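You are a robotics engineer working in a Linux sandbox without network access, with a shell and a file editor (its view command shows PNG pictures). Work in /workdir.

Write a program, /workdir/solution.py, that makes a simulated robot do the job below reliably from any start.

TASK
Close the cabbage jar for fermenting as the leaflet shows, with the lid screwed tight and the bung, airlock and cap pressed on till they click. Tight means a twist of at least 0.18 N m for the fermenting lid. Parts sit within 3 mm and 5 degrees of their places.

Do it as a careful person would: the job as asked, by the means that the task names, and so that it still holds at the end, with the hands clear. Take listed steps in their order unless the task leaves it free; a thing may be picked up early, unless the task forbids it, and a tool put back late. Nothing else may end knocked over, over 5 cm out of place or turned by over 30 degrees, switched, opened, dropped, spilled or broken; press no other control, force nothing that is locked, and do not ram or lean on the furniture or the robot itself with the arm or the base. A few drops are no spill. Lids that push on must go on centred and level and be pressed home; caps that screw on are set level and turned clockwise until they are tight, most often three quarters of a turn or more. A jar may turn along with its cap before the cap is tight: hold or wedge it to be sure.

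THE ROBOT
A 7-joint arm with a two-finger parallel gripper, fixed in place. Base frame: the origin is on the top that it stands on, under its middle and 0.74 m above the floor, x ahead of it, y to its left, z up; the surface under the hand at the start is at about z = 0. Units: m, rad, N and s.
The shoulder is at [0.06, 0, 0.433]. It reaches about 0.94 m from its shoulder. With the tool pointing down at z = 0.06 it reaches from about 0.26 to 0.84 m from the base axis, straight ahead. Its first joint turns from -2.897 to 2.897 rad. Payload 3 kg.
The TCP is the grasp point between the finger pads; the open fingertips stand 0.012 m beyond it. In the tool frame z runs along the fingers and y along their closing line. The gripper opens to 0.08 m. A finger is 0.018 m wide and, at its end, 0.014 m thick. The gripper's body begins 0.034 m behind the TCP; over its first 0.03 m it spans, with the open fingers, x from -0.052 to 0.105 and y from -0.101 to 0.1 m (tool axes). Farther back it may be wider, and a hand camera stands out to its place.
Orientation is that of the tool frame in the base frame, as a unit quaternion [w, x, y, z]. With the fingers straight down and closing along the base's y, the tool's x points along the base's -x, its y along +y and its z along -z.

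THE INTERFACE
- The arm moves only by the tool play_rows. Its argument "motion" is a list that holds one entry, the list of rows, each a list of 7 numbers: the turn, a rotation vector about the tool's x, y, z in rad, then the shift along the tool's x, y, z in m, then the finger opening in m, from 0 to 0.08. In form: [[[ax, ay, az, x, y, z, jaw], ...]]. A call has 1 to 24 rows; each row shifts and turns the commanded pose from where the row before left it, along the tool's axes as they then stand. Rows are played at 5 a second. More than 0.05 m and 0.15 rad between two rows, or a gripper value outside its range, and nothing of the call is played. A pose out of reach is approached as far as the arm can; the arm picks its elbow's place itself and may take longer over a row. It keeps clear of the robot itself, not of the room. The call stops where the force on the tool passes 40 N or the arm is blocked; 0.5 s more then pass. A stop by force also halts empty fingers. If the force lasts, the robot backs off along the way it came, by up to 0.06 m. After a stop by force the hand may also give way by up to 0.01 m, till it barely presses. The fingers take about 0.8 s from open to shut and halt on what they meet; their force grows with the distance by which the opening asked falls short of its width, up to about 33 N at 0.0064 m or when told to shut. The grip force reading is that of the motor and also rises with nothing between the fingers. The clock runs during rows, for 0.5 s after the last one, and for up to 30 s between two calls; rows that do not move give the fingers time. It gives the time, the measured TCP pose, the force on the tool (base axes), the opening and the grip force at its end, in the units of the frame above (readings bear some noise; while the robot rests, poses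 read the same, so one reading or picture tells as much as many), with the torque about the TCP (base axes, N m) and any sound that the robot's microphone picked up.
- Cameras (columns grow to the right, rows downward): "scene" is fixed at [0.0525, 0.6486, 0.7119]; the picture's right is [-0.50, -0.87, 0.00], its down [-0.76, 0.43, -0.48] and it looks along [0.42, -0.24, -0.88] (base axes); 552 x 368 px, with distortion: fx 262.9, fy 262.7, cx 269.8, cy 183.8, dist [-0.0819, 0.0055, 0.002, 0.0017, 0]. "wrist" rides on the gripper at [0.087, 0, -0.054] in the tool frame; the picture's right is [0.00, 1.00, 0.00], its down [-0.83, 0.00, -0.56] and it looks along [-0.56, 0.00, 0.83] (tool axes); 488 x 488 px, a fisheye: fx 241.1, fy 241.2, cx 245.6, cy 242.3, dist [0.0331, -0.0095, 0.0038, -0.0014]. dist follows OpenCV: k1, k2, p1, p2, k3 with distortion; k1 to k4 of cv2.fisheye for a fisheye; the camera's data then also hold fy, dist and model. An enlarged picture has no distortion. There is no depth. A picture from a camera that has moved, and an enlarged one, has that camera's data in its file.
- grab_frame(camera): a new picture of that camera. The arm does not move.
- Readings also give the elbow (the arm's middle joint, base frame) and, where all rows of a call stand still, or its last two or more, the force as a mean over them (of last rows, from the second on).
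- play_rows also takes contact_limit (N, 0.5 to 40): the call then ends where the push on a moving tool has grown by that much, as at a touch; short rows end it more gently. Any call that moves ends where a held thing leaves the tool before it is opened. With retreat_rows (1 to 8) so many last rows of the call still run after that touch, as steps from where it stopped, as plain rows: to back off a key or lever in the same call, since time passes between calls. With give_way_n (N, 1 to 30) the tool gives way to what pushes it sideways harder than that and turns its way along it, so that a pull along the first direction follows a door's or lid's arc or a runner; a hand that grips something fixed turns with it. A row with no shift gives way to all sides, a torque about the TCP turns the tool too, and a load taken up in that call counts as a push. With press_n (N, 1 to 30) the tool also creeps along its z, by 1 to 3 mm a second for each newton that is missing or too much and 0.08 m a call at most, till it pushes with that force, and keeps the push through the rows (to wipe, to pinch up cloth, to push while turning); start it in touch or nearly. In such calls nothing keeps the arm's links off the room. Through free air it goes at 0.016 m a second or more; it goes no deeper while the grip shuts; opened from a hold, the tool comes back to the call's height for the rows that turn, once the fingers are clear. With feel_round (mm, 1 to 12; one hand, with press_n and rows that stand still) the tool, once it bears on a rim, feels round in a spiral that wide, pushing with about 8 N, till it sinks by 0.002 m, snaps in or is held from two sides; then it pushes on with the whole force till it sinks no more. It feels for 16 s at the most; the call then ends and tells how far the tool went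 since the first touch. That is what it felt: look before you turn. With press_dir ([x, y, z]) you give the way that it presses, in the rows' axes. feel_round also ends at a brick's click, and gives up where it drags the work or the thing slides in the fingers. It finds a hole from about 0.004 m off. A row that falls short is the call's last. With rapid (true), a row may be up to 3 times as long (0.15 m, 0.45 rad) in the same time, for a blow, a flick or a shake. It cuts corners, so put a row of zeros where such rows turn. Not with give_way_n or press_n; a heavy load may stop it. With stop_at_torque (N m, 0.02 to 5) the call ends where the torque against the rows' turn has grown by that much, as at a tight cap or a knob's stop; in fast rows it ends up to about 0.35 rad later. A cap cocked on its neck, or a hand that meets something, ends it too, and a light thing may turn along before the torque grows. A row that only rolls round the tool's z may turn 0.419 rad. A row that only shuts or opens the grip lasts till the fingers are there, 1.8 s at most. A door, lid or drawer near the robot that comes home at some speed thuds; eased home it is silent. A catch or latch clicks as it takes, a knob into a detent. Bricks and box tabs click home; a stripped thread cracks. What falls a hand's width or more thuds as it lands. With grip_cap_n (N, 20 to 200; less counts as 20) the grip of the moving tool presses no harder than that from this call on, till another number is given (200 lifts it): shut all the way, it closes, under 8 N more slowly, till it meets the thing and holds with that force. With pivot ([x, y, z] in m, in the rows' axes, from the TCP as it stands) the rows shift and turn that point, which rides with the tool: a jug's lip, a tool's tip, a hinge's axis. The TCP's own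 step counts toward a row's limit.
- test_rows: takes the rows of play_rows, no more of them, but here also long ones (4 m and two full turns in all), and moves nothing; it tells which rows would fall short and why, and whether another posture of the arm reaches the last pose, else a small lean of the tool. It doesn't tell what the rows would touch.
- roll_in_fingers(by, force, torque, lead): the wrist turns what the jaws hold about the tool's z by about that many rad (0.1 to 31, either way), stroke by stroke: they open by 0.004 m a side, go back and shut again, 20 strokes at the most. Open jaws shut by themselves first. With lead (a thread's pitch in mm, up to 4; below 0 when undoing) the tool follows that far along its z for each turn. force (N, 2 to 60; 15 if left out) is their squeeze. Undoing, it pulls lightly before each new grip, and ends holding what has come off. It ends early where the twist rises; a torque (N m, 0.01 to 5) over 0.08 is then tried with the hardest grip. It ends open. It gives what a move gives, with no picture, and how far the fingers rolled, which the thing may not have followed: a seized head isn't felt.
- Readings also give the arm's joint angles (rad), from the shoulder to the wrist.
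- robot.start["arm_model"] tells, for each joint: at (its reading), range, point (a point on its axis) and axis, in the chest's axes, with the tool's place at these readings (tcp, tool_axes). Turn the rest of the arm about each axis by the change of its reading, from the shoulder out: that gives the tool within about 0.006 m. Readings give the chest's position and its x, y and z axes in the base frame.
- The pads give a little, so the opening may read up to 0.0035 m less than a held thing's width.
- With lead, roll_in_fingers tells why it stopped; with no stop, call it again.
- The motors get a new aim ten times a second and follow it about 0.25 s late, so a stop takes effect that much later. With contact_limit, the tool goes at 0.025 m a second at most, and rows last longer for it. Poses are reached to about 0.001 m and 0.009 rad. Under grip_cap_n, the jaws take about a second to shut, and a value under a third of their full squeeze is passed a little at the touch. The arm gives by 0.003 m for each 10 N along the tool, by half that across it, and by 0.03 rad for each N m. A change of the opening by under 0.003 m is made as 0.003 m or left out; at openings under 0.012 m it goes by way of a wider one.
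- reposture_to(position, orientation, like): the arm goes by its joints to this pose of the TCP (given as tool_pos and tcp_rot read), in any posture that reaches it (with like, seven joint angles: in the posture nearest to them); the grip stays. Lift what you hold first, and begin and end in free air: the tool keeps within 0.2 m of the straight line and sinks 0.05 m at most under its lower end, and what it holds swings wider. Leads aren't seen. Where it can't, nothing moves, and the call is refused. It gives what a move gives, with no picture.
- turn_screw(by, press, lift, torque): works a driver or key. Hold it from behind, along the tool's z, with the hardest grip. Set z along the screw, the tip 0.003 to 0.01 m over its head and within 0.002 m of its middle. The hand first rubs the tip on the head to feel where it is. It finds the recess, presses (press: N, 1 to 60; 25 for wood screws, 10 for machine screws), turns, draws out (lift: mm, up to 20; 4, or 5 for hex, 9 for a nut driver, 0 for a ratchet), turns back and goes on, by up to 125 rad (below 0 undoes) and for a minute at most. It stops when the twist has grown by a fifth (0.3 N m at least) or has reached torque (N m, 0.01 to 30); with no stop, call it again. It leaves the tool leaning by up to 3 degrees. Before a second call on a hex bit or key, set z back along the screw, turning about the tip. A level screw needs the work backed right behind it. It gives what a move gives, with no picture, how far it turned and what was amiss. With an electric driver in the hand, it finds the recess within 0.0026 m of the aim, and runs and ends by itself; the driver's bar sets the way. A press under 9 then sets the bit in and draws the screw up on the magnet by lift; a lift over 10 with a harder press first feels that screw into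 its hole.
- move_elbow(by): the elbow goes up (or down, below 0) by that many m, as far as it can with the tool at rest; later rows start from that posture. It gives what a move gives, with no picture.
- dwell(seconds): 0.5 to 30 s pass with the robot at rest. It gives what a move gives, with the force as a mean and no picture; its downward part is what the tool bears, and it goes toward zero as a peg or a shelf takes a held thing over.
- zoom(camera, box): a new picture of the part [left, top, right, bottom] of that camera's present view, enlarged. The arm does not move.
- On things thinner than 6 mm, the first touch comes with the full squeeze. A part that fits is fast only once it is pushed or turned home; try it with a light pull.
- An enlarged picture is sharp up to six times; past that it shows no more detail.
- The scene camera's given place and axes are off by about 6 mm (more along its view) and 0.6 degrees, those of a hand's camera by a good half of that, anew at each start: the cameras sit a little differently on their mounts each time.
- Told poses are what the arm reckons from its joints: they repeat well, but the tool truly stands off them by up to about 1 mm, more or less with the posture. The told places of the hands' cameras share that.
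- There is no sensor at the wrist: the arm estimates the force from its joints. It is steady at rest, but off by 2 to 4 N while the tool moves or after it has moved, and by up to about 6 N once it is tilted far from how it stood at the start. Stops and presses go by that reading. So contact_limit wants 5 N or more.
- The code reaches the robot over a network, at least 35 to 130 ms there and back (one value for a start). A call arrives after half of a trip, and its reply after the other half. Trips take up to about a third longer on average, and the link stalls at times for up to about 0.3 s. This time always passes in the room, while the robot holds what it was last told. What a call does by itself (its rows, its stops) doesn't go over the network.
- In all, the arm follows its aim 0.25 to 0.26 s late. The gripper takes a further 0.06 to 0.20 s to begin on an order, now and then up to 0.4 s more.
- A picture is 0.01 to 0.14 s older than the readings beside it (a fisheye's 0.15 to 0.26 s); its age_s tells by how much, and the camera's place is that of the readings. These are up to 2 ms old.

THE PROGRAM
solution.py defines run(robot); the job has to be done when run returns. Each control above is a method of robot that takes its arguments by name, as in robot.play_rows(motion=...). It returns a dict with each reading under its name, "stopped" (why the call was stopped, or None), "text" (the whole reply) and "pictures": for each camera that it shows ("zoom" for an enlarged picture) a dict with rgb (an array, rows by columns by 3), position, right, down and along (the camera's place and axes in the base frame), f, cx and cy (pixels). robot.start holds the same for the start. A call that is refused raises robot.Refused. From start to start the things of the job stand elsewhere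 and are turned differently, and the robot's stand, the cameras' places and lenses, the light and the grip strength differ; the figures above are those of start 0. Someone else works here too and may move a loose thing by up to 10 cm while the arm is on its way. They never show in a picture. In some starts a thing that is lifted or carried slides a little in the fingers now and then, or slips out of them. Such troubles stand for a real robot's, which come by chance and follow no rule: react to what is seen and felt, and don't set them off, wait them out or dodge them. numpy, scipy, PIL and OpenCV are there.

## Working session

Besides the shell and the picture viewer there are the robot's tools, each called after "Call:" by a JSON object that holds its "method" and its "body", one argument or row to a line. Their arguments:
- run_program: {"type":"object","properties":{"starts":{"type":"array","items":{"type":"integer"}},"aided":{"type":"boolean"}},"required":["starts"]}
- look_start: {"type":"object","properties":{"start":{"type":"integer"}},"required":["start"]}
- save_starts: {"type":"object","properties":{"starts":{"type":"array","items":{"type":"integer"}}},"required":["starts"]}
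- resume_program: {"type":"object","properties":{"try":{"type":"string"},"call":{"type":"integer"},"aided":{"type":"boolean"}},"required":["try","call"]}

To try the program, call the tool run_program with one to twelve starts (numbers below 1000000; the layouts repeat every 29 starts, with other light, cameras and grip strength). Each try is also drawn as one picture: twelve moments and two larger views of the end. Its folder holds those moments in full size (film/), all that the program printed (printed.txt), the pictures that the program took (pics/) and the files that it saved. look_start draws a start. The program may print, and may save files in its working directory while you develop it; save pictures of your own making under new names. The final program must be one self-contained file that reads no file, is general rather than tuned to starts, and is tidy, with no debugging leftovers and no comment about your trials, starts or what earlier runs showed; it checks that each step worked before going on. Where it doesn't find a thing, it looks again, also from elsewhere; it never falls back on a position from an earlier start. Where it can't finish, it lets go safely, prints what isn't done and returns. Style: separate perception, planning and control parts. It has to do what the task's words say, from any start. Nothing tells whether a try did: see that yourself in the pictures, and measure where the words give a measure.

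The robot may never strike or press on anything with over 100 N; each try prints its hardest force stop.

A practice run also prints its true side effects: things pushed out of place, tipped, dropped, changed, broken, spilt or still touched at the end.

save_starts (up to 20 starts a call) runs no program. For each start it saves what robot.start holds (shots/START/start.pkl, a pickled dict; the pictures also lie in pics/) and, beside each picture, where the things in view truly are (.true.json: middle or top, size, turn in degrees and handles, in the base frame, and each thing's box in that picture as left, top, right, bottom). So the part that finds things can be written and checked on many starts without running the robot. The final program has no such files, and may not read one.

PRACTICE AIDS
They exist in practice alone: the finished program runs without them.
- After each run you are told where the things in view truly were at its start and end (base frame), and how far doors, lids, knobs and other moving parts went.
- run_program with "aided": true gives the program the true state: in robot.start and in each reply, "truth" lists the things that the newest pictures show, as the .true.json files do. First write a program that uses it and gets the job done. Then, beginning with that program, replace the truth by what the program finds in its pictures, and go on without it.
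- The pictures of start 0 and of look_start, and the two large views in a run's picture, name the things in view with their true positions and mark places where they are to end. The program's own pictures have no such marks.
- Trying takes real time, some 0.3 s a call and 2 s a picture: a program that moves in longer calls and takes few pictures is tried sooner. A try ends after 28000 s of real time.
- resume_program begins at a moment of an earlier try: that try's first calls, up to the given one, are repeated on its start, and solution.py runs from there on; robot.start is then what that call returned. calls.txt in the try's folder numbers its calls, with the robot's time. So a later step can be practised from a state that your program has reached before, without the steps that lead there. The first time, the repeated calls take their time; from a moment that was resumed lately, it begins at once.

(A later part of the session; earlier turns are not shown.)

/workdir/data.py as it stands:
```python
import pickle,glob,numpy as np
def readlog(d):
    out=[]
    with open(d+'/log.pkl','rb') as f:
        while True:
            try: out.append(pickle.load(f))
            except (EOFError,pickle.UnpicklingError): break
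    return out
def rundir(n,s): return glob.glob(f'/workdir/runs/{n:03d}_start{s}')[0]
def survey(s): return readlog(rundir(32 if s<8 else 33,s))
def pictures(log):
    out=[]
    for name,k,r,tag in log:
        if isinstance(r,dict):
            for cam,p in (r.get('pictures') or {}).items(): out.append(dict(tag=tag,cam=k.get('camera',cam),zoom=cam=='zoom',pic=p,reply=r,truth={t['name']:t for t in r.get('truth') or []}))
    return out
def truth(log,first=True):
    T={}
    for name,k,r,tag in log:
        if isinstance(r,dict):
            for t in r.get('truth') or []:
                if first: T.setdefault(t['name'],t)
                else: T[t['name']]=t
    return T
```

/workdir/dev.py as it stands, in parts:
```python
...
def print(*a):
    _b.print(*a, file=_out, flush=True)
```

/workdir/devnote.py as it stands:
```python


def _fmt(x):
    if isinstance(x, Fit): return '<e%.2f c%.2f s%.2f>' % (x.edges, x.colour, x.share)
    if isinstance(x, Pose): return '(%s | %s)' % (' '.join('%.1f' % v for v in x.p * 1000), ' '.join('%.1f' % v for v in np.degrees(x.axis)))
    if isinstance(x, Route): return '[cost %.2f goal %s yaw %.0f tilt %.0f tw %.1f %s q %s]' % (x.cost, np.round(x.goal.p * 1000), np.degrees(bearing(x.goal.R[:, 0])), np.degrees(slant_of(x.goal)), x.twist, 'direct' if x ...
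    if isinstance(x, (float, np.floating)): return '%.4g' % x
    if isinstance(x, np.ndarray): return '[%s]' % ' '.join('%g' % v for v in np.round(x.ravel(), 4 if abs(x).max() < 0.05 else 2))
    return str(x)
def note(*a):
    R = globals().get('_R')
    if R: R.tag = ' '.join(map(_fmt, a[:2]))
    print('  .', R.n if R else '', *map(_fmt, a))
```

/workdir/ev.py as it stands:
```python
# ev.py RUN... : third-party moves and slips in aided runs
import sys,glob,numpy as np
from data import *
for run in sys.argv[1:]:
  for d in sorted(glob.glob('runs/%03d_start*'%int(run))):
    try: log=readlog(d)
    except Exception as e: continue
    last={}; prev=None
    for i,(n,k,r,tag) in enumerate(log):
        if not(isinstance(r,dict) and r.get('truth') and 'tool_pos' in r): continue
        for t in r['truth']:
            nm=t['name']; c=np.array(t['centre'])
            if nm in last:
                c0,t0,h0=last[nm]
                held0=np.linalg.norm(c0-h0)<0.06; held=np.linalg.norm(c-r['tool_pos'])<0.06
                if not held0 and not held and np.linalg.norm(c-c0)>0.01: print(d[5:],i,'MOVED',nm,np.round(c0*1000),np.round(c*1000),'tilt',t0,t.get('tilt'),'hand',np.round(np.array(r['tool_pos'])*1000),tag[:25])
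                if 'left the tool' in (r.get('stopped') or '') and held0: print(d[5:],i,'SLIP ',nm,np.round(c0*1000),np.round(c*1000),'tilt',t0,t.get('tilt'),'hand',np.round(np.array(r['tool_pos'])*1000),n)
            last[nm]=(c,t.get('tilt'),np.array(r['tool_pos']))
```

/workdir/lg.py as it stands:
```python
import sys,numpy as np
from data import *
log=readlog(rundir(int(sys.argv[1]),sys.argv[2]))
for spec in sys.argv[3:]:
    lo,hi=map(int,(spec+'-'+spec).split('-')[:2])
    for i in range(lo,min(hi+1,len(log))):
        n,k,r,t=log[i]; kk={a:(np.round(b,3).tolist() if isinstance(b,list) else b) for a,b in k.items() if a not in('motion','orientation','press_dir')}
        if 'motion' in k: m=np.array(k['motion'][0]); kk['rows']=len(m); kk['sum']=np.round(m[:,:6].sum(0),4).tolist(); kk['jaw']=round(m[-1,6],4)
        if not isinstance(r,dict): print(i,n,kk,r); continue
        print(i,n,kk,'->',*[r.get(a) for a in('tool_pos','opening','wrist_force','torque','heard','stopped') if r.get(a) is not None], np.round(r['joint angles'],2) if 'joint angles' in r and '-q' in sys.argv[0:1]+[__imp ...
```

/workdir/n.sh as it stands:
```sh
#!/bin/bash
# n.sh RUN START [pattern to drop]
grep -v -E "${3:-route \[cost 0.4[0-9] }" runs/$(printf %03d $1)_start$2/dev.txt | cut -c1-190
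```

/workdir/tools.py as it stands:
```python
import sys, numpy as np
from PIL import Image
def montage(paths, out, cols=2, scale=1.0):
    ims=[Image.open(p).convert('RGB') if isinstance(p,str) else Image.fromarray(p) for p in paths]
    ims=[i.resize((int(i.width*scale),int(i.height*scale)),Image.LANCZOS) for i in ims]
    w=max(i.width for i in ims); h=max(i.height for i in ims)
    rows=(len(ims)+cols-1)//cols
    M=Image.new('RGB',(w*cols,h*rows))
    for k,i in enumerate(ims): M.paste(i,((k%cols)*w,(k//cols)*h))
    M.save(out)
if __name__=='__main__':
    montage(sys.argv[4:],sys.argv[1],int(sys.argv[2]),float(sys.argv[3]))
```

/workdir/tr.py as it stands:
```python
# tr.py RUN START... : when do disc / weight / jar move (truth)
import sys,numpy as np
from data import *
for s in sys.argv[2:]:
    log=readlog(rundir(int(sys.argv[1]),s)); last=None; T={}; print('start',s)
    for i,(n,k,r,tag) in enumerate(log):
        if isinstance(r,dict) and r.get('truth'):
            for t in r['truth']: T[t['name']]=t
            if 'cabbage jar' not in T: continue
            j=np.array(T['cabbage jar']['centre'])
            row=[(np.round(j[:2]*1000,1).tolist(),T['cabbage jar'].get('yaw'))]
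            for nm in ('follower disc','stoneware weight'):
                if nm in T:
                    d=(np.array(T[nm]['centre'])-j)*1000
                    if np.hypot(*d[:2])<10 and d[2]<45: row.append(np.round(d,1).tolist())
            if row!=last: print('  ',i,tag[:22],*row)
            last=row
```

Call:
{"method": "run_program", "body": {
  "starts": [6,7,8,9],
  "aided": true
}}

```text
start 6: the program ran to its end; ended at 712 s after 453 calls; force stops 1, the hardest at 41 N; side effects: none; picture: runs/056_start6/film.png
truly, at the start (base frame, m): follower disc middle [0.277, 0.093, 0.025], turned -166.0 degrees; stoneware weight middle [0.724, 0.429, 0.02], turned 8.0 degrees; rim seal middle [0.338, 0.264, 0.006], turned -27.0 degrees; airlock bell middle [0.384, -0.088, 0.016], turned 14.0 degrees; fermenting lid middle [0.686, 0.155, 0.021], turned 141.0 degrees; rubber bung middle [0.336, -0.136, 0.011], turned -130.0 degrees; airlock middle [0.431, -0.149, 0.017], turned 141.0 degrees; airlock cap middle [0.083, -0.338, 0.008], turned -56.0 degrees; leaflet middle [0.618, -0.206, 0.133], turned -135.0 degrees; cabbage jar middle [0.4, 0.039, 0.079], turned -135.0 degrees
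truly, at the end (base frame, m): follower disc middle [0.4, 0.039, 0.119], turned -20.0 degrees; stoneware weight middle [0.4, 0.039, 0.119], turned 108.0 degrees; airlock bell middle [0.401, 0.038, 0.217], turned 74.0 degrees; fermenting lid middle [0.4, 0.039, 0.151], turned 77.0 degrees; rubber bung middle [0.4, 0.039, 0.173], turned -18.0 degrees; airlock middle [0.4, 0.039, 0.206], turned 117.0 degrees; airlock cap middle [0.4, 0.039, 0.243], turned 33.0 degrees; cabbage jar middle [0.4, 0.039, 0.079], turned -140.0 degrees; leaflet middle [0.618, -0.206, 0.133], turned -135.0 degrees
bung: the hand touched something as it turned
airlock: it slipped out of the fingers
The jar is closed.

start 7: the program ran to its end; ended at 653 s after 393 calls; force stops 0; side effects: none; picture: runs/056_start7/film.png
truly, at the start (base frame, m): follower disc middle [0.318, 0.251, 0.025], turned 65.0 degrees; stoneware weight middle [0.64, 0.179, 0.02], turned -149.0 degrees; rim seal middle [0.61, 0.587, 0.006], turned -154.0 degrees; airlock bell middle [0.414, -0.013, 0.016], turned -68.0 degrees; fermenting lid middle [0.549, 0.419, 0.021], turned -73.0 degrees; rubber bung middle [0.35, -0.046, 0.011], turned -68.0 degrees; airlock middle [0.258, 0.083, 0.017], turned -151.0 degrees; airlock cap middle [0.217, -0.18, 0.008], turned 142.0 degrees; cabbage jar middle [0.435, 0.145, 0.079], turned -135.0 degrees
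truly, at the end (base frame, m): follower disc middle [0.435, 0.145, 0.119], turned -30.0 degrees; stoneware weight middle [0.435, 0.145, 0.119], turned 87.0 degrees; airlock bell middle [0.436, 0.146, 0.218], turned 68.0 degrees; fermenting lid middle [0.435, 0.145, 0.151], turned -40.0 degrees; rubber bung middle [0.435, 0.145, 0.174], turned -139.0 degrees; airlock middle [0.436, 0.145, 0.207], turned 27.0 degrees; airlock cap middle [0.436, 0.146, 0.243], turned -143.0 degrees; cabbage jar middle [0.435, 0.145, 0.079], turned -140.0 degrees; leaflet middle [0.706, -0.032, 0.133], turned -128.0 degrees
The jar is closed.

start 8: the program ran to its end; ended at 644 s after 388 calls; force stops 0; side effects: none; picture: runs/056_start8/film.png
truly, at the start (base frame, m): follower disc middle [0.634, 0.487, 0.025], turned 135.0 degrees; stoneware weight middle [0.416, 0.346, 0.02], turned -142.0 degrees; rim seal middle [0.764, 0.454, 0.006], turned -159.0 degrees; airlock bell middle [0.563, 0.114, 0.016], turned -24.0 degrees; fermenting lid middle [0.671, 0.316, 0.021], turned -26.0 degrees; rubber bung middle [0.417, 0.066, 0.011], turned -96.0 degrees; airlock middle [0.329, 0.078, 0.017], turned -47.0 degrees; airlock cap middle [0.207, 0.182, 0.008], turned -115.0 degrees; cabbage jar middle [0.506, 0.216, 0.079], turned -135.0 degrees; drying block middle [0.262, -0.007, 0.011], turned -135.0 degrees; leaflet middle [0.805, 0.05, 0.133], turned -141.0 degrees
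truly, at the end (base frame, m): stoneware weight middle [0.507, 0.217, 0.119], turned -70.0 degrees; airlock bell middle [0.508, 0.217, 0.218], turned -158.0 degrees; fermenting lid middle [0.506, 0.216, 0.151], turned 174.0 degrees; rubber bung middle [0.506, 0.216, 0.174], turned 176.0 degrees; airlock middle [0.507, 0.216, 0.207], turned 30.0 degrees; airlock cap middle [0.508, 0.217, 0.243], turned 95.0 degrees; cabbage jar middle [0.506, 0.216, 0.079], turned -138.0 degrees; leaflet middle [0.805, 0.05, 0.133], turned -141.0 degrees
The jar is closed.

start 9: the program ran to its end; ended at 1098 s after 703 calls; force stops 0; side effects: none; picture: runs/056_start9/film.png
truly, at the start (base frame, m): follower disc middle [0.537, 0.37, 0.025], turned 4.0 degrees; stoneware weight middle [0.556, 0.212, 0.02], turned 117.0 degrees; rim seal middle [0.726, 0.454, 0.006], turned -74.0 degrees; airlock bell middle [0.229, 0.016, 0.016], turned 22.0 degrees; fermenting lid middle [0.39, 0.235, 0.021], turned -76.0 degrees; rubber bung middle [0.339, 0.125, 0.011], turned -20.0 degrees; airlock middle [0.277, -0.277, 0.017], turned -50.0 degrees; airlock cap middle [0.391, -0.118, 0.008], turned -115.0 degrees
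truly, at the end (base frame, m): follower disc middle [0.435, 0.074, 0.119], turned 26.0 degrees; stoneware weight middle [0.434, 0.074, 0.119], turned 152.0 degrees; airlock bell middle [0.558, 0.514, 0.011], turned 145.0 degrees; fermenting lid middle [0.435, 0.074, 0.151], turned -13.0 degrees; rubber bung middle [0.435, 0.074, 0.173], turned 160.0 degrees; airlock middle [0.436, 0.074, 0.207], turned -19.0 degrees
bell: it slipped out of the fingers
bell: the bell is never where it was last seen
bell: the fingers shut to 16 mm, which is not the bell
bell: the bell is never where it was last seen
bell: the bell is never where it was last seen
Stopped: the bell could not be put on. Not done: bell, cap.
```

```bash
cd /workdir; for s in 6 7 8 9; do python tr.py 56 $s | tail -3; done; ./n.sh 56 6 | sed -n '/===== bung/,/===== bell/p' | cut -c1-170
```

```text
   346 at mouth [0.38 -0.2 19 ([400.0, 39.0], -140.0) [0.0, 0.0, 40.0] [0.0, 0.0, 40.0]
   358 route [cost 0.77 goal  ([399.0, 39.0], -140.0) [1.0, 0.0, 40.0] [1.0, 0.0, 40.0]
   359 gripped airlock ([400.0, 39.0], -140.0) [0.0, 0.0, 40.0] [0.0, 0.0, 40.0]
   236 in hand bung ([435.0, 145.0], -140.0) [0.0, 0.0, 40.0] [0.0, 0.0, 40.0]
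   238 in hand bung ([435.0, 145.0], -140.0) [1.0, 0.0, 40.0] [0.0, 0.0, 40.0]
   244 turned -0.2 ([435.0, 145.0], -140.0) [0.0, 0.0, 40.0] [0.0, 0.0, 40.0]
   209 twist 2.195 ([505.0, 216.0], -138.0) [1.0, 0.0, 40.0] [1.0, 0.0, 40.0]
   243 at mouth [0.23 -0.21 1 ([506.0, 216.0], -138.0) [1.0, 0.0, 40.0] [0.0, 1.0, 40.0]
   248 pressed 20 ([506.0, 216.0], -138.0) [1.0, 0.0, 40.0] [1.0, 1.0, 40.0]
   172 twist 2.349 ([435.0, 74.0], -136.0) [0.0, 0.0, 40.0] [-1.0, 0.0, 40.0]
   183 gripped again [-0.33 - ([435.0, 74.0], -137.0) [0.0, 0.0, 40.0] [0.0, 0.0, 40.0]
   184 twist 2.346 ([435.0, 74.0], -140.0) [0.0, 0.0, 40.0] [-1.0, 0.0, 40.0]
  . 205 ===== bung
  . 205 route [cost 1.50 goal [ 335. -137.   25.] yaw -150 tilt 0 tw 0.0 direct q [-0.5 -0.4 -0.   2.7 -0.   0.8 -1. ]]
  . 213 close look bung <e0.87 c0.96 s1.00>
  . 213 correction 0.001527 0 0.03563
  . 217 gripped bung 0.0216 2.1 [0.0004 -0.0006 0.0003]
  . 219 route [cost 0.77 goal [400.  39. 188.] yaw -75 tilt 0 tw -1.8 direct q [ 0.1 -0.5 -0.   2.8 -0.   0.9 -1.7]]
  . 225 in hand bung <e0.78 c0.90 s0.81> shift [-1.53 0.13 1.03] turn [0.01 -0.13 -0]
  . 229 at mouth [-0.31 0.17 12.09] 0.006988
  . 232 pressed 10 [-0.06 1 2.68] [-3.9, 3.3, 2.3] False
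  . 233 pressed 15 [-0.16 1.1 -0.32] [-9.7, 2.7, 15.4] False
  . 234 pressed 20 [-0.06 1.1 -0.32] [-8.5, 4.3, 17.8] False
  . 235 pressed 25 [-0.06 1.1 -0.42] [-11.0, 3.9, 26.3] False
  . 236 pressed 30 [-0.06 1.1 -0.42] [-13.1, 3.4, 32.1] False
  . 236 lowered [-0.01 1.27 -0.41] [-13.1, 3.4, 32.1] False
bung: the hand touched something as it turned
  . 241 route [cost 0.59 goal [400.  39. 344.] yaw -90 tilt 0 tw 0.0 direct q [ 0.1 -0.5 -0.   2.8 -0.   0.8 -1.5]]
  . 244 route [cost 0.59 goal [400.  39. 344.] yaw 90 tilt 0 tw 0.0 direct q [ 0.1 -0.5  0.   2.8 -0.   0.8  1.7]]
  . 247 on jar bung <e0.86 c0.96 s1.00> (0.6 -0.3 0.2 | -0.1 0.0 57.3)
  . 247 route [cost 0.77 goal [401.  39. 188.] yaw -120 tilt -0 tw -1.8 direct q [ 0.1 -0.5 -0.   2.8 -0.   0.8 -0.9]]
  . 255 gripped bung 0.023 7 [0.0001 -0 -0.0003]
  . 259 in hand bung <e0.65 c0.57 s1.00> shift [-0.24 -0.48 2.37] turn [-0.11 0.72 0]
  . 265 settled [0.21 -0.46 -0.36]
  . 266 gripped again [0.11 -0.63 -0.37] 0.0231 0.3 [-2.1, -1.0, -0.1]
  . 267 turned -0.2 [-0.37 0.27 0.26] [-1.0, -1.8, 0.0] 0.2 False
  . 268 turned -0.4 [-0.19 0.16 0.36] [-2.1, 1.9, -0.6] 6.3 True
  . 271 route [cost 0.59 goal [400.  39. 344.] yaw -90 tilt 0 tw 0.0 direct q [ 0.1 -0.5 -0.   2.8 -0.   0.8 -1.5]]
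  . 274 route [cost 0.59 goal [400.  39. 344.] yaw 90 tilt 0 tw 0.0 direct q [ 0.1 -0.5  0.   2.8 -0.   0.8  1.7]]
  . 277 on jar bung <e0.85 c0.98 s1.00> (-0.1 -0.1 0.6 | -0.4 0.0 57.3)
  . 277 ===== airlock
  . 277 route [cost 3.44 goal [ 442. -158.   17.] yaw 143 tilt 0 tw 0.0 REGRIP q [-0.4 -0.3 -0.   2.6 -0.   0.8  0.3]]
  . 285 close look airlock <e0.92 c0.34 s1.00> <e0.33 c0.13 s1.00>
  . 285 correction 0.0008886 0.03124 0.0263
  . 289 gripped airlock 0.033 34.4 [0.0001 0.0005 -0.0005]
  . 299 route [cost 0.76 goal [528. 236.  18.] yaw -159 tilt 46 tw 0.0 direct q [0.4 0.7 0.  1.3 0.  2.  0.1]]
  . 308 close look airlock <e0.80 c0.37 s1.00> <e0.25 c0.29 s1.00>
  . 308 correction 0.002261 0.005531 0.05
  . 312 gripped airlock 0.0333 36.3 [-0.0001 0.0001 -0.0006]
airlock: it slipped out of the fingers
  . 319 route [cost 1.69 goal [670. 276.  18.] yaw 21 tilt 34 tw 0.0 direct q [ 0.6  0.2 -0.2  2.3 -0.   0.1 -3. ]]
  . 328 close look airlock <e0.94 c0.32 s1.00> <e0.22 c0.10 s1.00>
  . 328 correction 0.002801 0.0009011 0.05
  . 332 gripped airlock 0.0332 35.3 [-0.0002 0 0.0002]
  . 341 in hand airlock <e0.76 c0.53 s0.80> shift [-0.62 0.03 0.85] turn [-0.01 -0.36 0.01]
  . 345 at mouth [0.38 -0.2 19.46] 0.003777
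  . 346 lowered [0.28 0.2 1.86] [-1.5, 1.2, 1.4] False
  . 349 route [cost 0.77 goal [400.  39. 226.] yaw -30 tilt 0 tw 0.0 direct q [ 0.1 -0.5  0.   2.8 -0.   0.8 -2.5]]
  . 358 gripped airlock 0.0338 45.1 [-0.0001 0 -0]
  . 359 pressed 10 [0.59 0.04 -0.2] [-3.5, 0.8, 8.3] False
  . 360 pressed 15 [0.79 0.24 -0.5] [-6.1, 0.9, 16.5] False
  . 361 pressed 20 [0.39 0.34 -1.5] [-7.7, 2.0, 19.6] True
  . 364 route [cost 0.59 goal [400.  39. 344.] yaw -90 tilt 0 tw 0.0 direct q [ 0.1 -0.5 -0.   2.8 -0.   0.8 -1.5]]
  . 367 route [cost 0.59 goal [400.  39. 344.] yaw 90 tilt 0 tw 0.0 direct q [ 0.1 -0.5  0.   2.8 -0.   0.8  1.7]]
  . 370 on jar airlock <e0.85 c0.54 s1.00> (0.2 0.2 0.9 | 0.5 -0.3 57.3)
  . 370 ===== bell
```

```bash
cd /workdir; ./n.sh 56 9 | sed -n '/===== bell/,$p' | cut -c1-170 | head -60; python ev.py 56
```

```text
  . 390 ===== bell
  . 390 route [cost 2.63 goal [227.  14.  34.] yaw 0 tilt 0 tw 0.0 direct q [-0.8  0.5  1.5  2.2 -0.7  1.  -2. ]]
  . 393 test_rows would fall short: row 4, 5, 6, 7, 8 (row 4: joint 4, 7 at its end (1 is at the shoulder); short by 0.044 m and 0.0 rad; another posture of the arm reach
  . 393 route [cost 2.71 goal [227.  14.  34.] yaw -15 tilt 0 tw 0.0 direct q [-0.8  0.5  1.5  2.2 -0.7  1.  -1.8]]
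  . 395 test_rows would fall short: row 4, 5, 6, 7, 8 (row 4: joint 4, 7 at its end (1 is at the shoulder); short by 0.031 m and 0.0 rad; another posture of the arm reach
  . 395 route [cost 2.71 goal [227.  14.  34.] yaw 15 tilt 0 tw 0.0 direct q [-0.8  0.5  1.5  2.2 -0.7  1.  -2.3]]
  . 397 test_rows would fall short: row 3, 4, 5, 6, 7, 8 (row 3: joint 4, 7 at its end (1 is at the shoulder); short by 0.005 m and 0.0 rad; another posture of the arm re
  . 397 route [cost 2.93 goal [227.  14.  34.] yaw 0 tilt 0 tw 0.0 direct q [ 1.6 -0.6 -1.4  2.3 -0.7  1.  -2.6]]
  . 401 test_rows would fall short: row 3, 4, 5, 6, 7, 8 (row 3: joint 4, 7 at its end (1 is at the shoulder); short by 0.012 m and 0.0 rad; another posture of the arm re
  . 401 route [cost 3.00 goal [227.  14.  34.] yaw -15 tilt 0 tw 0.0 direct q [ 1.6 -0.6 -1.4  2.3 -0.7  1.  -2.3]]
  . 403 test_rows would fall short: row 4, 5, 6, 7, 8 (row 4: joint 4, 7 at its end (1 is at the shoulder); short by 0.039 m and 0.0 rad; another posture of the arm reach
  . 403 route [cost 3.92 goal [227.  14.  34.] yaw -30 tilt 0 tw 0.0 direct q [-0.8  0.5  1.5  2.2 -0.7  1.  -1.5]]
  . 407 test_rows would fall short: row 5 (row 5: joint 4, 7 at its end (1 is at the shoulder); short by 0.024 m and 0.0 rad; another posture of the arm reaches the last 
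  . 407 route [cost 3.92 goal [227.  14.  34.] yaw 30 tilt 0 tw 0.0 direct q [-0.8  0.5  1.5  2.2 -0.7  1.  -2.5]]
  . 409 test_rows would fall short: row 3, 4, 5, 6, 7, 8 (row 3: the arm would meet the robot's body; short by 0.033 m and 0.0 rad; another posture of the arm reaches the
  . 409 route [cost 4.19 goal [227.  14.  36.] yaw -15 tilt -30 tw 0.0 REGRIP q [ 0.1 -0.4 -0.2  2.6  0.   1.4 -2.9]]
  . 418 close look bell <e0.91 c0.90 s1.00>
  . 418 correction 0.001784 0 0.02955
  . 422 gripped bell 0.0218 22.3 [0.0005 -0.0008 0.0005]
  . 432 route [cost 0.69 goal [435. 344.  34.] yaw 135 tilt 0 tw 0.0 direct q [0.7 0.  0.  2.3 0.  0.8 1.5]]
  . 440 close look bell <e0.94 c0.98 s1.00>
  . 440 correction 0.0004574 6.735e-18 0.05
  . 444 gripped bell 0.0222 22.4 [-0.001 -0.0004 -0.0003]
bell: it slipped out of the fingers
  . 451 route [cost 0.69 goal [555. 508.  34.] yaw 150 tilt 0 tw 0.0 direct q [0.8 0.6 0.  1.5 0.  1.1 1.3]]
  . 459 close look bell <e0.25 c0.22 s1.00>
  . 463 route [cost 0.69 goal [555. 508.  34.] yaw 150 tilt 0 tw 0.0 direct q [0.8 0.6 0.  1.5 0.  1.1 1.3]]
  . 471 close look bell <e0.20 c0.25 s1.00>
  . 475 route [cost 0.69 goal [555. 508.  34.] yaw 150 tilt 0 tw 0.0 direct q [0.8 0.6 0.  1.5 0.  1.1 1.3]]
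  . 483 close look bell <e0.19 c0.26 s1.00>
  . 487 route [cost 0.69 goal [556. 509.  34.] yaw 150 tilt 0 tw 0.0 direct q [0.8 0.6 0.  1.5 0.  1.1 1.3]]
  . 495 close look bell <e0.27 c0.34 s1.00>
  . 499 route [cost 0.69 goal [554. 507.  34.] yaw 150 tilt 0 tw 0.0 direct q [0.8 0.6 0.  1.5 0.  1.1 1.3]]
  . 507 close look bell <e0.31 c0.33 s1.00>
  . 511 route [cost 0.69 goal [555. 508.  34.] yaw 150 tilt 0 tw 0.0 direct q [0.8 0.6 0.  1.5 0.  1.1 1.3]]
  . 519 close look bell <e0.22 c0.26 s1.00>
bell: the bell is never where it was last seen
  . 524 route [cost 0.69 goal [555. 509.  34.] yaw 45 tilt 0 tw 0.0 direct q [ 0.8  0.6  0.   1.5  0.   1.1 -3.1]]
  . 532 close look bell <e0.25 c0.52 s1.00>
  . 536 route [cost 0.69 goal [554. 507.  34.] yaw 45 tilt 0 tw 0.0 direct q [ 0.8  0.6  0.   1.5  0.   1.1 -3.1]]
  . 544 close look bell <e0.33 c0.52 s1.00>
  . 544 correction 0.01149 0 0.05
  . 545 route [cost 0.69 goal [561. 517.  34.] yaw 45 tilt 0 tw 0.0 direct q [ 0.8  0.6  0.   1.4  0.   1.1 -3.1]]
  . 553 close look bell <e0.38 c0.55 s1.00>
  . 553 correction 0.0005381 0 0.05
  . 557 gripped bell 0.0164 0 [-0.0002 -0.0004 -0.0005]
bell: the fingers shut to 16 mm, which is not the bell
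  . 560 route [cost 0.69 goal [561. 517.  34.] yaw -165 tilt 0 tw 0.0 direct q [0.8 0.6 0.  1.4 0.  1.1 0.5]]
  . 568 close look bell <e0.21 c0.23 s1.00>
  . 572 route [cost 0.69 goal [554. 507.  34.] yaw -165 tilt 0 tw 0.0 direct q [0.8 0.6 0.  1.5 0.  1.1 0.5]]
  . 580 close look bell <e0.19 c0.22 s1.00>
  . 584 route [cost 0.69 goal [555. 508.  34.] yaw -165 tilt 0 tw 0.0 direct q [0.8 0.6 0.  1.5 0.  1.1 0.5]]
  . 592 close look bell <e0.20 c0.22 s1.00>
  . 596 route [cost 0.69 goal [555. 509.  34.] yaw -165 tilt 0 tw 0.0 direct q [0.8 0.6 0.  1.5 0.  1.1 0.5]]
  . 604 close look bell <e0.23 c0.23 s1.00>
  . 608 route [cost 0.69 goal [554. 508.  34.] yaw -165 tilt 0 tw 0.0 direct q [0.8 0.6 0.  1.5 0.  1.1 0.5]]
  . 616 close look bell <e0.23 c0.23 s1.00>
  . 620 route [cost 0.69 goal [555. 509.  34.] yaw -165 tilt 0 tw 0.0 direct q [0.8 0.6 0.  1.5 0.  1.1 0.5]]
  . 628 close look bell <e0.20 c0.22 s1.00>
bell: the bell is never where it was last seen
056_start6 314 SLIP  airlock [546. 246.  56.] [700. 294.  29.] tilt 90 85 hand [563. 253. 344.] play_rows
056_start6 315 MOVED airlock [700. 294.  29.] [689. 285.  17.] tilt 85 90 hand [564. 253. 344.] gripped airlock
056_start7 105 MOVED rim seal [613. 582.   6.] [669. 516.   6.] tilt 0 0 hand [574. 565.  71.] route [cost 0.77 goal [57
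056_start8 33 MOVED follower disc [634. 487.  25.] [687. 516.  25.] tilt 0 0 hand [635. 485.  96.] route [cost 0.64 goal [63
056_start8 34 MOVED follower disc [687. 516.  25.] [702. 524.  25.] tilt 0 0 hand [635. 485.  96.] route [cost 0.64 goal [63
056_start9 67 MOVED stoneware weight [556. 212.  20.] [587. 160.  20.] tilt 0 0 hand [556. 210.  97.] route [cost 0.69 goal [55
056_start9 68 MOVED stoneware weight [587. 160.  20.] [601. 137.  20.] tilt 0 0 hand [556. 210.  97.] route [cost 0.69 goal [55
056_start9 206 SLIP  rubber bung [339. 125.  11.] [339. 125.  11.] tilt 0 0 hand [339. 125.  27.] play_rows
056_start9 264 SLIP  airlock [436. 345. 347.] [512. 396.  29.] tilt 87 94 hand [446. 352. 229.] play_rows
056_start9 265 MOVED airlock [512. 396.  29.] [537. 413.  17.] tilt 94 90 hand [446. 352. 229.] route [cost 0.44 goal [44
056_start9 292 SLIP  airlock [537. 412.  72.] [599. 454.  39.] tilt 90 35 hand [548. 421. 342.] play_rows
056_start9 293 MOVED airlock [599. 454.  39.] [661. 496.  17.] tilt 35 90 hand [548. 421. 342.] gripped airlock
056_start9 446 SLIP  airlock bell [434. 343.  71.] [564. 523.  11.] tilt 0 89 hand [435. 344. 303.] play_rows
056_start9 447 MOVED airlock bell [564. 523.  11.] [558. 514.  11.] tilt 89 89 hand [435. 344. 303.] gripped bell
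```

```bash
cd /workdir; cat ev.py; ls runs | tr '\n' ' '; python ev.py $(ls runs | cut -c1-3 | sort -u | sed 's/^0*//' | tr '\n' ' ') 2>&1 | grep -A1 SLIP | grep -v '^--' | cut -c1-130 | tail -70
```

```text
# ev.py RUN... : third-party moves and slips in aided runs
import sys,glob,numpy as np
from data import *
for run in sys.argv[1:]:
  for d in sorted(glob.glob('runs/%03d_start*'%int(run))):
    try: log=readlog(d)
    except Exception as e: continue
    last={}; prev=None
    for i,(n,k,r,tag) in enumerate(log):
        if not(isinstance(r,dict) and r.get('truth') and 'tool_pos' in r): continue
        for t in r['truth']:
            nm=t['name']; c=np.array(t['centre'])
            if nm in last:
                c0,t0,h0=last[nm]
                held0=np.linalg.norm(c0-h0)<0.06; held=np.linalg.norm(c-r['tool_pos'])<0.06
                if not held0 and not held and np.linalg.norm(c-c0)>0.01: print(d[5:],i,'MOVED',nm,np.round(c0*1000),np.round(c*1000),'tilt',t0,t.get('tilt'),'hand',np.round(np.array(r['tool_pos'])*1000),tag[:25])
                if 'left the tool' in (r.get('stopped') or '') and held0: print(d[5:],i,'SLIP ',nm,np.round(c0*1000),np.round(c*1000),'tilt',t0,t.get('tilt'),'hand',np.round(np.array(r['tool_pos'])*1000),n)
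            last[nm]=(c,t.get('tilt'),np.array(r['tool_pos']))
002_start0 003_start0 004_start0 005_start0 006_start13 007_start13 008_start13 009_start13 010_start13 011_start13 012_start13 013_start13 014_start13 015_start13 016_start13 017_start13 018_start13 019_start13 020_start13 021_start13 022_start13 023_start13 024_start13 025_start13 026_start13 027_start13 028_start13 029_start13 030_start13 031_start13 032_start0 032_start1 032_start2 032_start3 032_start4 032_start5 032_start6 032_start7 033_start10 033_start11 033_start12 033_start13 033_start14 033_start8 033_start9 034_start13 035_start0 035_start13 035_start14 035_start9 036_start13 037_start13 037_start14 038_start13 039_start0 039_start13 039_start14 039_start9 040_start14 041_start14 042_start14 043_start13 044_start14 045_start14 046_start0 046_start1 046_start2 046_start3 046_start4 046_start5 047_start4 048_start4 049_start4 050_start2 051_start2 052_start2 053_start2 054_start5 055_start4 056_start6 056_start7 056_start8 056_start9 034_start13 38 SLIP  follower disc [ 487. -353.   25.] [ 494. -350.   25.] tilt 0 0 hand [ 488. -353.   96.] play_rows
037_start13 141 MOVED fermenting lid [ 651. -351.  155.] [ 652. -351.   21.] tilt 0 0 hand [ 650. -352.  342.] route [cost 0.73 go
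037_start13 159 SLIP  fermenting lid [ 651. -351.   74.] [ 638. -361.   21.] tilt 0 0 hand [ 651. -350.  168.] play_rows
039_start0 33 MOVED follower disc [ 67. 604.  25.] [121. 580.  25.] tilt 0 0 hand [ 69. 602.  95.] route [cost 0.63 goal [ 6
039_start14 330 SLIP  rubber bung [372. 377.  11.] [372. 376.  11.] tilt 0 0 hand [372. 377.  25.] play_rows
039_start9 103 MOVED rim seal [726. 454.   6.] [719. 393.   6.] tilt 0 0 hand [692. 434.  49.] correction 0.003206
039_start9 127 SLIP  rim seal [718. 381.  61.] [717. 384.   6.] tilt 0 0 hand [684. 363. 183.] play_rows
046_start1 358 SLIP  airlock [327. 474. 343.] [492. 654.  26.] tilt 90 68 hand [358. 466. 353.] reposture_to
046_start1 359 MOVED airlock [492. 654.  26.] [508. 666.  17.] tilt 68 90 hand [358. 466. 352.] route [cost 0.43 goal [43
046_start2 221 SLIP  rubber bung [404. -94.  11.] [403. -95.  11.] tilt 0 0 hand [404. -94.  28.] play_rows
046_start2 221 SLIP  airlock [ 449. -117.   17.] [ 449. -117.   17.] tilt 90 90 hand [404. -94.  28.] play_rows
046_start3 108 SLIP  rim seal [747. 469.   6.] [738. 468.   6.] tilt 0 0 hand [706. 473.  70.] play_rows
046_start3 300 MOVED airlock [368. 381.  17.] [372. 367.  17.] tilt 90 90 hand [414. 418. 100.] route [cost 0.78 goal [38
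046_start4 181 SLIP  rim seal [255. 253. 146.] [254. 253. 146.] tilt 1 1 hand [254. 252. 225.] play_rows
046_start4 181 SLIP  fermenting lid [255. 254. 162.] [254. 255. 162.] tilt 0 1 hand [254. 252. 225.] play_rows
046_start4 203 MOVED follower disc [251. 262. 120.] [253. 268. 173.] tilt 0 1 hand [258. 261. 235.] gripped lid
046_start5 38 SLIP  follower disc [ 344. -445.   25.] [ 341. -446.   25.] tilt 0 0 hand [ 344. -446.   96.] play_rows
046_start5 159 SLIP  fermenting lid [ 435. -733.   21.] [ 433. -702.   21.] tilt 0 0 hand [ 429. -721.   95.] play_rows
046_start5 272 SLIP  rubber bung [ 378. -398.   66.] [ 377. -398.   11.] tilt 0 0 hand [ 379. -400.  176.] play_rows
046_start5 341 SLIP  airlock [  29. -218.   17.] [  38. -228.   17.] tilt 90 90 hand [  54. -236.   63.] play_rows
055_start4 79 MOVED rubber bung [121. 494.  11.] [150. 438.  12.] tilt 0 64 hand [122. 494.  81.] route [cost 0.97 goal [12
056_start6 314 SLIP  airlock [546. 246.  56.] [700. 294.  29.] tilt 90 85 hand [563. 253. 344.] play_rows
056_start6 315 MOVED airlock [700. 294.  29.] [689. 285.  17.] tilt 85 90 hand [564. 253. 344.] gripped airlock
056_start9 206 SLIP  rubber bung [339. 125.  11.] [339. 125.  11.] tilt 0 0 hand [339. 125.  27.] play_rows
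056_start9 264 SLIP  airlock [436. 345. 347.] [512. 396.  29.] tilt 87 94 hand [446. 352. 229.] play_rows
056_start9 265 MOVED airlock [512. 396.  29.] [537. 413.  17.] tilt 94 90 hand [446. 352. 229.] route [cost 0.44 goal [44
056_start9 292 SLIP  airlock [537. 412.  72.] [599. 454.  39.] tilt 90 35 hand [548. 421. 342.] play_rows
056_start9 293 MOVED airlock [599. 454.  39.] [661. 496.  17.] tilt 35 90 hand [548. 421. 342.] gripped airlock
056_start9 446 SLIP  airlock bell [434. 343.  71.] [564. 523.  11.] tilt 0 89 hand [435. 344. 303.] play_rows
056_start9 447 MOVED airlock bell [564. 523.  11.] [558. 514.  11.] tilt 89 89 hand [435. 344. 303.] gripped bell
```

```bash
cd /workdir; python lg.py 56 9 290-293 262-265 444-447 | cut -c1-260; python lg.py 56 6 236-238 312-315 | cut -c1-300
```

```text
290 play_rows {'rows': 1, 'sum': [0.0, 0.0, 0.0, 0.0, 0.0, 0.0], 'jaw': np.float64(0.028)} -> [0.5478, 0.4201, 0.017] 0.0324 [0.3, -1.0, 2.3] [0.12, 0.02, -0.03]  
291 play_rows {'rows': 4, 'sum': [0.0, 0.0, 0.0, 0.0002, -0.0001, -0.0549], 'jaw': np.float64(0.028)} -> [0.5472, 0.4197, 0.0722] 0.0324 [0.6, 0.3, 0.9] [0.02, 0.04, -0.09]  
292 play_rows {'rows': 9, 'sum': [0.0, 0.0, 0.0, 0.0018, -0.0015, -0.2697], 'jaw': np.float64(0.028)} -> [0.5482, 0.4208, 0.3415] 0.0277 [1.5, 0.0, -0.4] [0.17, 0.02, -0.15] thud stopped in row 9: the held thing left the tool; the commanded pose is now the mea
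293 play_rows {'rows': 1, 'sum': [0.0, 0.0, 0.0, 0.0, 0.0, 0.0], 'jaw': np.float64(0.046)} -> [0.5482, 0.4209, 0.3415] 0.0456 [1.5, 0.2, -0.5] [0.17, 0.0, -0.16]  
262 reposture_to {'position': [0.445, 0.353, 0.347], 'like': [0.763, -0.036, -0.021, 2.403, -0.017, 0.595, -3.08]} -> [0.4457, 0.3533, 0.3468] 0.0331 [2.2, 0.3, 1.0] [0.0, -0.01, -0.04]  
263 test_rows {'rows': 8, 'sum': [0.002, 0.0013, -0.0028, -0.0597, 0.0002, 0.3244], 'jaw': np.float64(0.028)} ->  every row is in reach
264 play_rows {'rows': 9, 'sum': [0.002, 0.0013, -0.0028, -0.0462, 0.0001, 0.2507], 'jaw': np.float64(0.028)} -> [0.4459, 0.3524, 0.2293] 0.0281 [1.5, 0.0, -0.1] [0.05, 0.2, 0.03] thud stopped in row 5: the held thing left the tool; the commanded pose is now t
265 play_rows {'rows': 1, 'sum': [0.0, 0.0, 0.0, 0.0, 0.0, 0.0], 'jaw': np.float64(0.046)} -> [0.4458, 0.3522, 0.2292] 0.046 [1.6, -0.3, -0.3] [0.07, 0.21, 0.04]  
444 play_rows {'rows': 1, 'sum': [0.0, 0.0, 0.0, 0.0, 0.0, 0.0], 'jaw': np.float64(0.017)} -> [0.4336, 0.3438, 0.0337] 0.0222 [0.6, 1.4, 2.1] [-0.1, 0.01, 0.02]  
445 play_rows {'rows': 4, 'sum': [0.0, 0.0, 0.0, 0.0002, -0.0001, -0.0553], 'jaw': np.float64(0.017)} -> [0.4342, 0.3437, 0.0888] 0.0222 [0.9, 0.7, 0.4] [-0.16, 0.1, -0.05]  
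446 play_rows {'rows': 9, 'sum': [0.0, 0.0, 0.0, 0.0008, 0.0014, -0.2532], 'jaw': np.float64(0.017)} -> [0.4349, 0.3438, 0.3031] 0.0164 [1.9, -0.1, 1.8] [0.07, 0.08, 0.04] thud stopped in row 8: the held thing left the tool; the commanded pose is now the measu
447 play_rows {'rows': 1, 'sum': [0.0, 0.0, 0.0, 0.0, 0.0, 0.0], 'jaw': np.float64(0.035)} -> [0.4351, 0.344, 0.3031] 0.0355 [1.9, -0.1, 1.9] [0.07, 0.08, 0.05]  
236 play_rows {'press_n': 30, 'rows': 8, 'sum': [0.0, 0.0, 0.0, 0.0, 0.0, 0.0], 'jaw': np.float64(0.0)} -> [0.401, 0.0385, 0.1884] 0.0224 [-13.1, 3.4, 32.1] [0.18, -0.03, 0.09]  
237 play_rows {'rows': 1, 'sum': [0.0, 0.0, 0.0, 0.0, 0.0, 0.0], 'jaw': np.float64(0.041)} -> [0.4009, 0.0386, 0.1882] 0.0415 [-1.6, -0.7, -1.2] [-0.01, -0.16, 0.09]  
238 play_rows {'rows': 1, 'sum': [-0.0033, 0.0031, 0.0051, 0.0012, 0.0002, -0.003], 'jaw': np.float64(0.041)} -> [0.4017, 0.0377, 0.1845] 0.0415 [-1.2, -0.2, -0.4] [0.12, -0.29, 0.03] stopped in row 1: the force on the tool passed its limit at 41 N (the readings are from after the stop); the command
312 play_rows {'rows': 1, 'sum': [0.0, 0.0, 0.0, 0.0, 0.0, 0.0], 'jaw': np.float64(0.028)} -> [0.5276, 0.239, 0.0173] 0.0333 [-1.7, -0.9, 0.3] [0.2, -0.2, 0.26]  
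313 play_rows {'rows': 4, 'sum': [0.0, 0.0, 0.0, -0.0001, -0.0003, -0.0559], 'jaw': np.float64(0.028)} -> [0.5648, 0.2537, 0.0562] 0.0333 [-1.5, -0.5, 0.3] [-0.1, -0.19, 0.13]  
314 play_rows {'rows': 10, 'sum': [0.0, 0.0, 0.0, 0.2072, -0.0002, -0.2004], 'jaw': np.float64(0.028)} -> [0.5634, 0.2534, 0.3442] 0.0282 [-0.3, -0.2, -1.9] [-0.05, 0.07, 0.12] thud stopped in row 10: the held thing left the tool; the commanded pose is now the measured one  
315 play_rows {'rows': 1, 'sum': [0.0, 0.0, 0.0, 0.0, 0.0, 0.0], 'jaw': np.float64(0.046)} -> [0.5635, 0.2534, 0.3443] 0.0462 [-0.4, -0.3, -1.5] [-0.04, 0.03, 0.13]  
```

```bash
cd /workdir; cat sh.py dv.py data.py; python sh.py 56 9 z455-556 0.6
```

```text
# usage: sh.py RUN START call[,call..] [scale] : montage of the pictures taken at these calls (or 'z' for all zooms, 'w' all wide)
import sys,cv2,numpy as np
from data import *
from tools import montage
log=readlog(rundir(int(sys.argv[1]),sys.argv[2])); ims=[]; sel=sys.argv[3]
lo,hi=(map(int,sel[1:].split('-')) if sel[0] in 'zwa' and len(sel)>1 else (0,9999))
for i,(n,k,r,tag) in enumerate(log):
    if isinstance(r,dict) and r.get('pictures') and ((sel[0] in 'za' and n=='zoom' or sel[0] in 'wa' and n=='grab_frame') and lo<=i<=hi or str(i) in sel.split(',')):
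        im=list(r['pictures'].values())[0]['rgb'].copy(); cv2.putText(im,str(i),(5,25),0,0.9,(255,255,255),4); cv2.putText(im,str(i),(5,25),0,0.9,(0,0,0),2); ims.append(im)
sc=float(sys.argv[4]) if len(sys.argv)>4 else 0.7
montage(ims,'tmp/m1.png',min(len(ims),int(1900/(ims[0].shape[1]*sc))),sc)
import importlib,subprocess,sys,glob,numpy as np,cv2,time
from data import *
from tools import montage
import os,tempfile; _d=tempfile.mkdtemp(dir='/workdir/tmp',prefix='lib'); import atexit,shutil; atexit.register(shutil.rmtree,_d)
open(_d+'/lib.py','w').write(''.join(open(f).read() for f in sorted(glob.glob('/workdir/src/*.py')))+open('/workdir/devnote.py').read())
sys.path.insert(0,_d)
import lib as S
from lib import *
NAME={DISC:'follower disc',WEIGHT:'stoneware weight',SEAL:'rim seal',LID:'fermenting lid',BUNG:'rubber bung',AIRLOCK:'airlock',BELL:'airlock bell',CAP:'airlock cap'}
def toolpose(r): return Pose(r['tool_pos'],Rotation.from_quat(np.roll(r['tcp_rot'],-1)).as_matrix())
def views(log):
    cams={'wrist':Camera(),'scene':Camera()}; out=[]; last=None
    for n,(name,k,r,tag) in enumerate(log):
        if not isinstance(r,dict): continue
        if 'tool_pos' in r: last=r
        for cam,p in (r.get('pictures') or {}).items():
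            c=k.get('camera','wrist' if cam=='zoom' else cam); t=toolpose(last)
            hand=[s.moved(t) for s in (HAND_BODY[:2] if c=='wrist' else HAND_BODY)+fingers(last['opening'])]
            v=View(p,cams[c],hand); v.tag=tag; v.n=n; v.cam=c; v.zoom=cam=='zoom'; v.reading=t; v.opening=last['opening']; v.truth={t['name']:t for t in r.get('truth') or []}
            if not v.zoom: v.learn_wood()
            out.append(v)
    return out
def overlay(v,items,scale=1,crop=None,text=''):
    im=v.rgb.copy(); o=np.zeros(2)
    if crop is not None:
        c=v.project(crop[0]); h=crop[1]/v.pixel_size(crop[0]); scale=crop[2]/(2*h); o=c-h
        im=cv2.warpAffine(im,np.array([[scale,0,-o[0]*scale],[0,scale,-o[1]*scale]]),(crop[2],crop[2]),flags=cv2.INTER_CUBIC)
    elif scale!=1: im=cv2.warpAffine(im,np.array([[scale,0,0],[0,scale,0.]]),tuple((v.size*scale).astype(int).tolist()),flags=cv2.INTER_CUBIC)
    for it in items:
        ol=Outline(v,*it)
        for p,b in zip(ol.pixels,ol.border): cv2.circle(im,tuple(np.round((p-o)*scale).astype(int).tolist()),1,(255,0,255) if b else (0,255,255),-1)
    if text: cv2.putText(im,text,(3,14),0,0.45,(255,255,255),3); cv2.putText(im,text,(3,14),0,0.45,(0,0,0),1)
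    return im
def calibrated(run,s):
    log=readlog(rundir(run,s)); V=views(log); import re as _re
    txt=open(rundir(run,s)+'/dev.txt').read(); m=_re.search(r'holder \((\S+) (\S+) (\S+) .*\[(.*)\]',txt)
    V[1].camera.error=np.array(m.group(4).split(),float)
    return log,V,mm(*map(float,m.groups()[:3]))
import pickle,glob,numpy as np
def readlog(d):
    out=[]
    with open(d+'/log.pkl','rb') as f:
        while True:
            try: out.append(pickle.load(f))
            except (EOFError,pickle.UnpicklingError): break
    return out
def rundir(n,s): return glob.glob(f'/workdir/runs/{n:03d}_start{s}')[0]
def survey(s): return readlog(rundir(32 if s<8 else 33,s))
def pictures(log):
    out=[]
    for name,k,r,tag in log:
        if isinstance(r,dict):
            for cam,p in (r.get('pictures') or {}).items(): out.append(dict(tag=tag,cam=k.get('camera',cam),zoom=cam=='zoom',pic=p,reply=r,truth={t['name']:t for t in r.get('truth') or []}))
    return out
def truth(log,first=True):
    T={}
    for name,k,r,tag in log:
        if isinstance(r,dict):
            for t in r.get('truth') or []:
                if first: T.setdefault(t['name'],t)
                else: T[t['name']]=t
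    return T
```

```bash
cd /workdir; for s in 7 8 9; do ./n.sh 56 $s | sed -n '/===== bung/,/===== airlock/p' | grep -E "pressed|lowered|turned|gripped|settled|bung:" | cut -c1-130; echo; done; python - <<'E'
from data import *
log=readlog(rundir(56,6))
for i in (236,237,238): print(i,log[i][2]['text'][:700].replace('\n',' | '), np.round(log[i][1]['motion'][0][0],4))
E
```

```text
  . 212 gripped bung 0.0226 2.9 [0.0005 -0.0006 -0.0002]
  . 227 pressed 10 [-0.2 -0.07 -0.03] [-3.5, -1.5, 11.2] False
  . 228 pressed 15 [-0.2 -0.07 -0.03] [-3.7, -1.6, 12.9] False
  . 229 pressed 20 [-0.1 -0.07 -0.03] [-5.7, -2.6, 18.5] False
  . 230 pressed 25 [-0.1 0.13 -1.93] [-7.1, -2.3, 23.8] False
  . 231 pressed 30 [-0.1 0.23 -3.43] [-9.0, -4.1, 30.0] False
  . 231 lowered [-0.1 0.33 -3.43] [-9.0, -4.1, 30.0] False
  . 241 settled [0.13 -0.42 0.81]
  . 242 gripped again [0.11 -0.32 0.81] 0.0245 4.7 [-0.8, -0.3, 0.4]
  . 243 turned -0.2 [-0.14 -0.16 -0.81] [-1.2, 0.4, 1.2] 4.1 False
  . 244 turned -0.4 [0.23 0.38 -0.71] [-0.1, 0.5, 1.6] 4.5 True

  . 230 gripped bung 0.0223 4.3 [-0.0004 -0 0.0002]
  . 245 pressed 10 [0.78 -0.72 2.66] [-2.7, -2.3, 10.7] False
  . 246 pressed 15 [0.87 -0.62 2.66] [-1.9, -3.5, 15.1] False
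  . 247 pressed 20 [1.07 -0.52 2.56] [-3.5, -4.3, 19.9] False
  . 248 pressed 25 [1.37 -0.52 2.36] [-5.3, -5.1, 24.9] False
  . 249 pressed 30 [1.57 -0.42 2.26] [-7.6, -5.7, 29.9] False
  . 249 lowered [1.53 -0.51 2.26] [-7.6, -5.7, 29.9] False
  . 258 settled [0.1 -0.45 0.1]
  . 259 gripped again [0.1 -0.31 -0] 0.0246 5.1 [0.9, 0.6, 1.0]
  . 260 turned -0.2 [0.11 -0.38 -0.1] [1.1, 1.1, 0.2] 4.3 True

  . 207 gripped bung 0.0211 2.7 [0.0003 0.0002 0.0006]
  . 222 pressed 10 [0.53 0.18 -0.21] [-3.9, -0.2, 10.1] False
  . 223 pressed 15 [0.63 0.28 -0.21] [-4.8, -0.4, 13.1] False
  . 224 pressed 20 [0.63 0.28 -0.21] [-7.8, -0.4, 22.5] False
  . 225 pressed 25 [0.73 0.28 -0.21] [-7.7, 2.2, 27.5] False
  . 226 pressed 30 [0.73 0.28 -0.31] [-8.5, 2.0, 30.5] False
  . 226 lowered [0.76 0.31 -0.31] [-8.5, 2.0, 30.5] False
  . 234 settled [-0.06 0.17 -0]
  . 235 gripped again [-0.05 0.17 0.1] 0.0234 0.1 [1.3, -0.3, -0.7]
  . 236 turned -0.2 [0.24 0.19 -0.19] [1.0, -0.9, 0.0] 0.2 False
  . 237 turned -0.4 [0.24 -0.02 0.01] [1.2, -0.2, 0.3] 36.4 True

236 time: 400.2 | tool_pos: [0.401, 0.0385, 0.1884] | tcp_rot: [-0.002, 0.796, -0.605, 0.001] | wrist_force: [-13.1, 3.4, 32.1] | mean force: [-12.33, 3.49, 30.15] | torque: [0.18, -0.03, 0.09] | opening: 0.0224 | grasp_force: 42.9 | joint angles: [0.124, 0.005, -0.01, 2.899, 0.005, 0.232, -1.735] | elbow: [0.1439, 0.0099, 0.749] | joints allow a turn about the tool's z of: [3.84, -1.92] | chest position: [-0.0002, 0.0, 0.433] | chest axes: [[1.0, 0.0, 0.0005], [0.0, 1.0, 0.0], [-0.0005, 0.0, 1.0]] [0. 0. 0. 0. 0. 0. 0.]
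237 time: 402.1 | tool_pos: [0.4009, 0.0386, 0.1882] | tcp_rot: [-0.001, 0.795, -0.606, 0.001] | wrist_force: [-1.6, -0.7, -1.2] | mean force: [-1.73, -0.77, -1.16] | torque: [-0.01, -0.16, 0.09] | opening: 0.0415 | grasp_force: 0.0 | joint angles: [0.124, 0.005, -0.01, 2.899, 0.002, 0.236, -1.73] | elbow: [0.143, 0.0101, 0.749] | joints allow a turn about the tool's z of: [3.665, -1.92] | chest position: [-0.0, 0.0, 0.433] | chest axes: [[1.0, 0.0, 0.0], [0.0, 1.0, 0.0], [0.0, 0.0, 1.0]] [0.    0.    0.    0.    0.    0.    0.041]
238 time: 403.1 | tool_pos: [0.4017, 0.0377, 0.1845] | tcp_rot: [-0.001, 0.793, -0.609, 0.0] | wrist_force: [-1.2, -0.2, -0.4] | torque: [0.12, -0.29, 0.03] | opening: 0.0415 | grasp_force: 0.2 | joint angles: [0.124, 0.021, -0.012, 2.896, 0.003, 0.223, -1.724] | elbow: [0.1491, 0.0099, 0.7469] | joints allow a turn about the tool's z of: [3.84, -1.92] | chest position: [-0.0, 0.0, 0.433] | chest axes: [[1.0, 0.0, 0.0], [0.0, 1.0, 0.0], [0.0, 0.0, 1.0]] | stops so far: 1, the hardest at 41 N | stopped in row 1: the force on the tool passed its limit at 41 N (the readings are from after the stop); the commanded pose is now the measured one [-0.0033  0.0031  0.0051  0.0012  0.0002 -0.003   0.041 ]
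```

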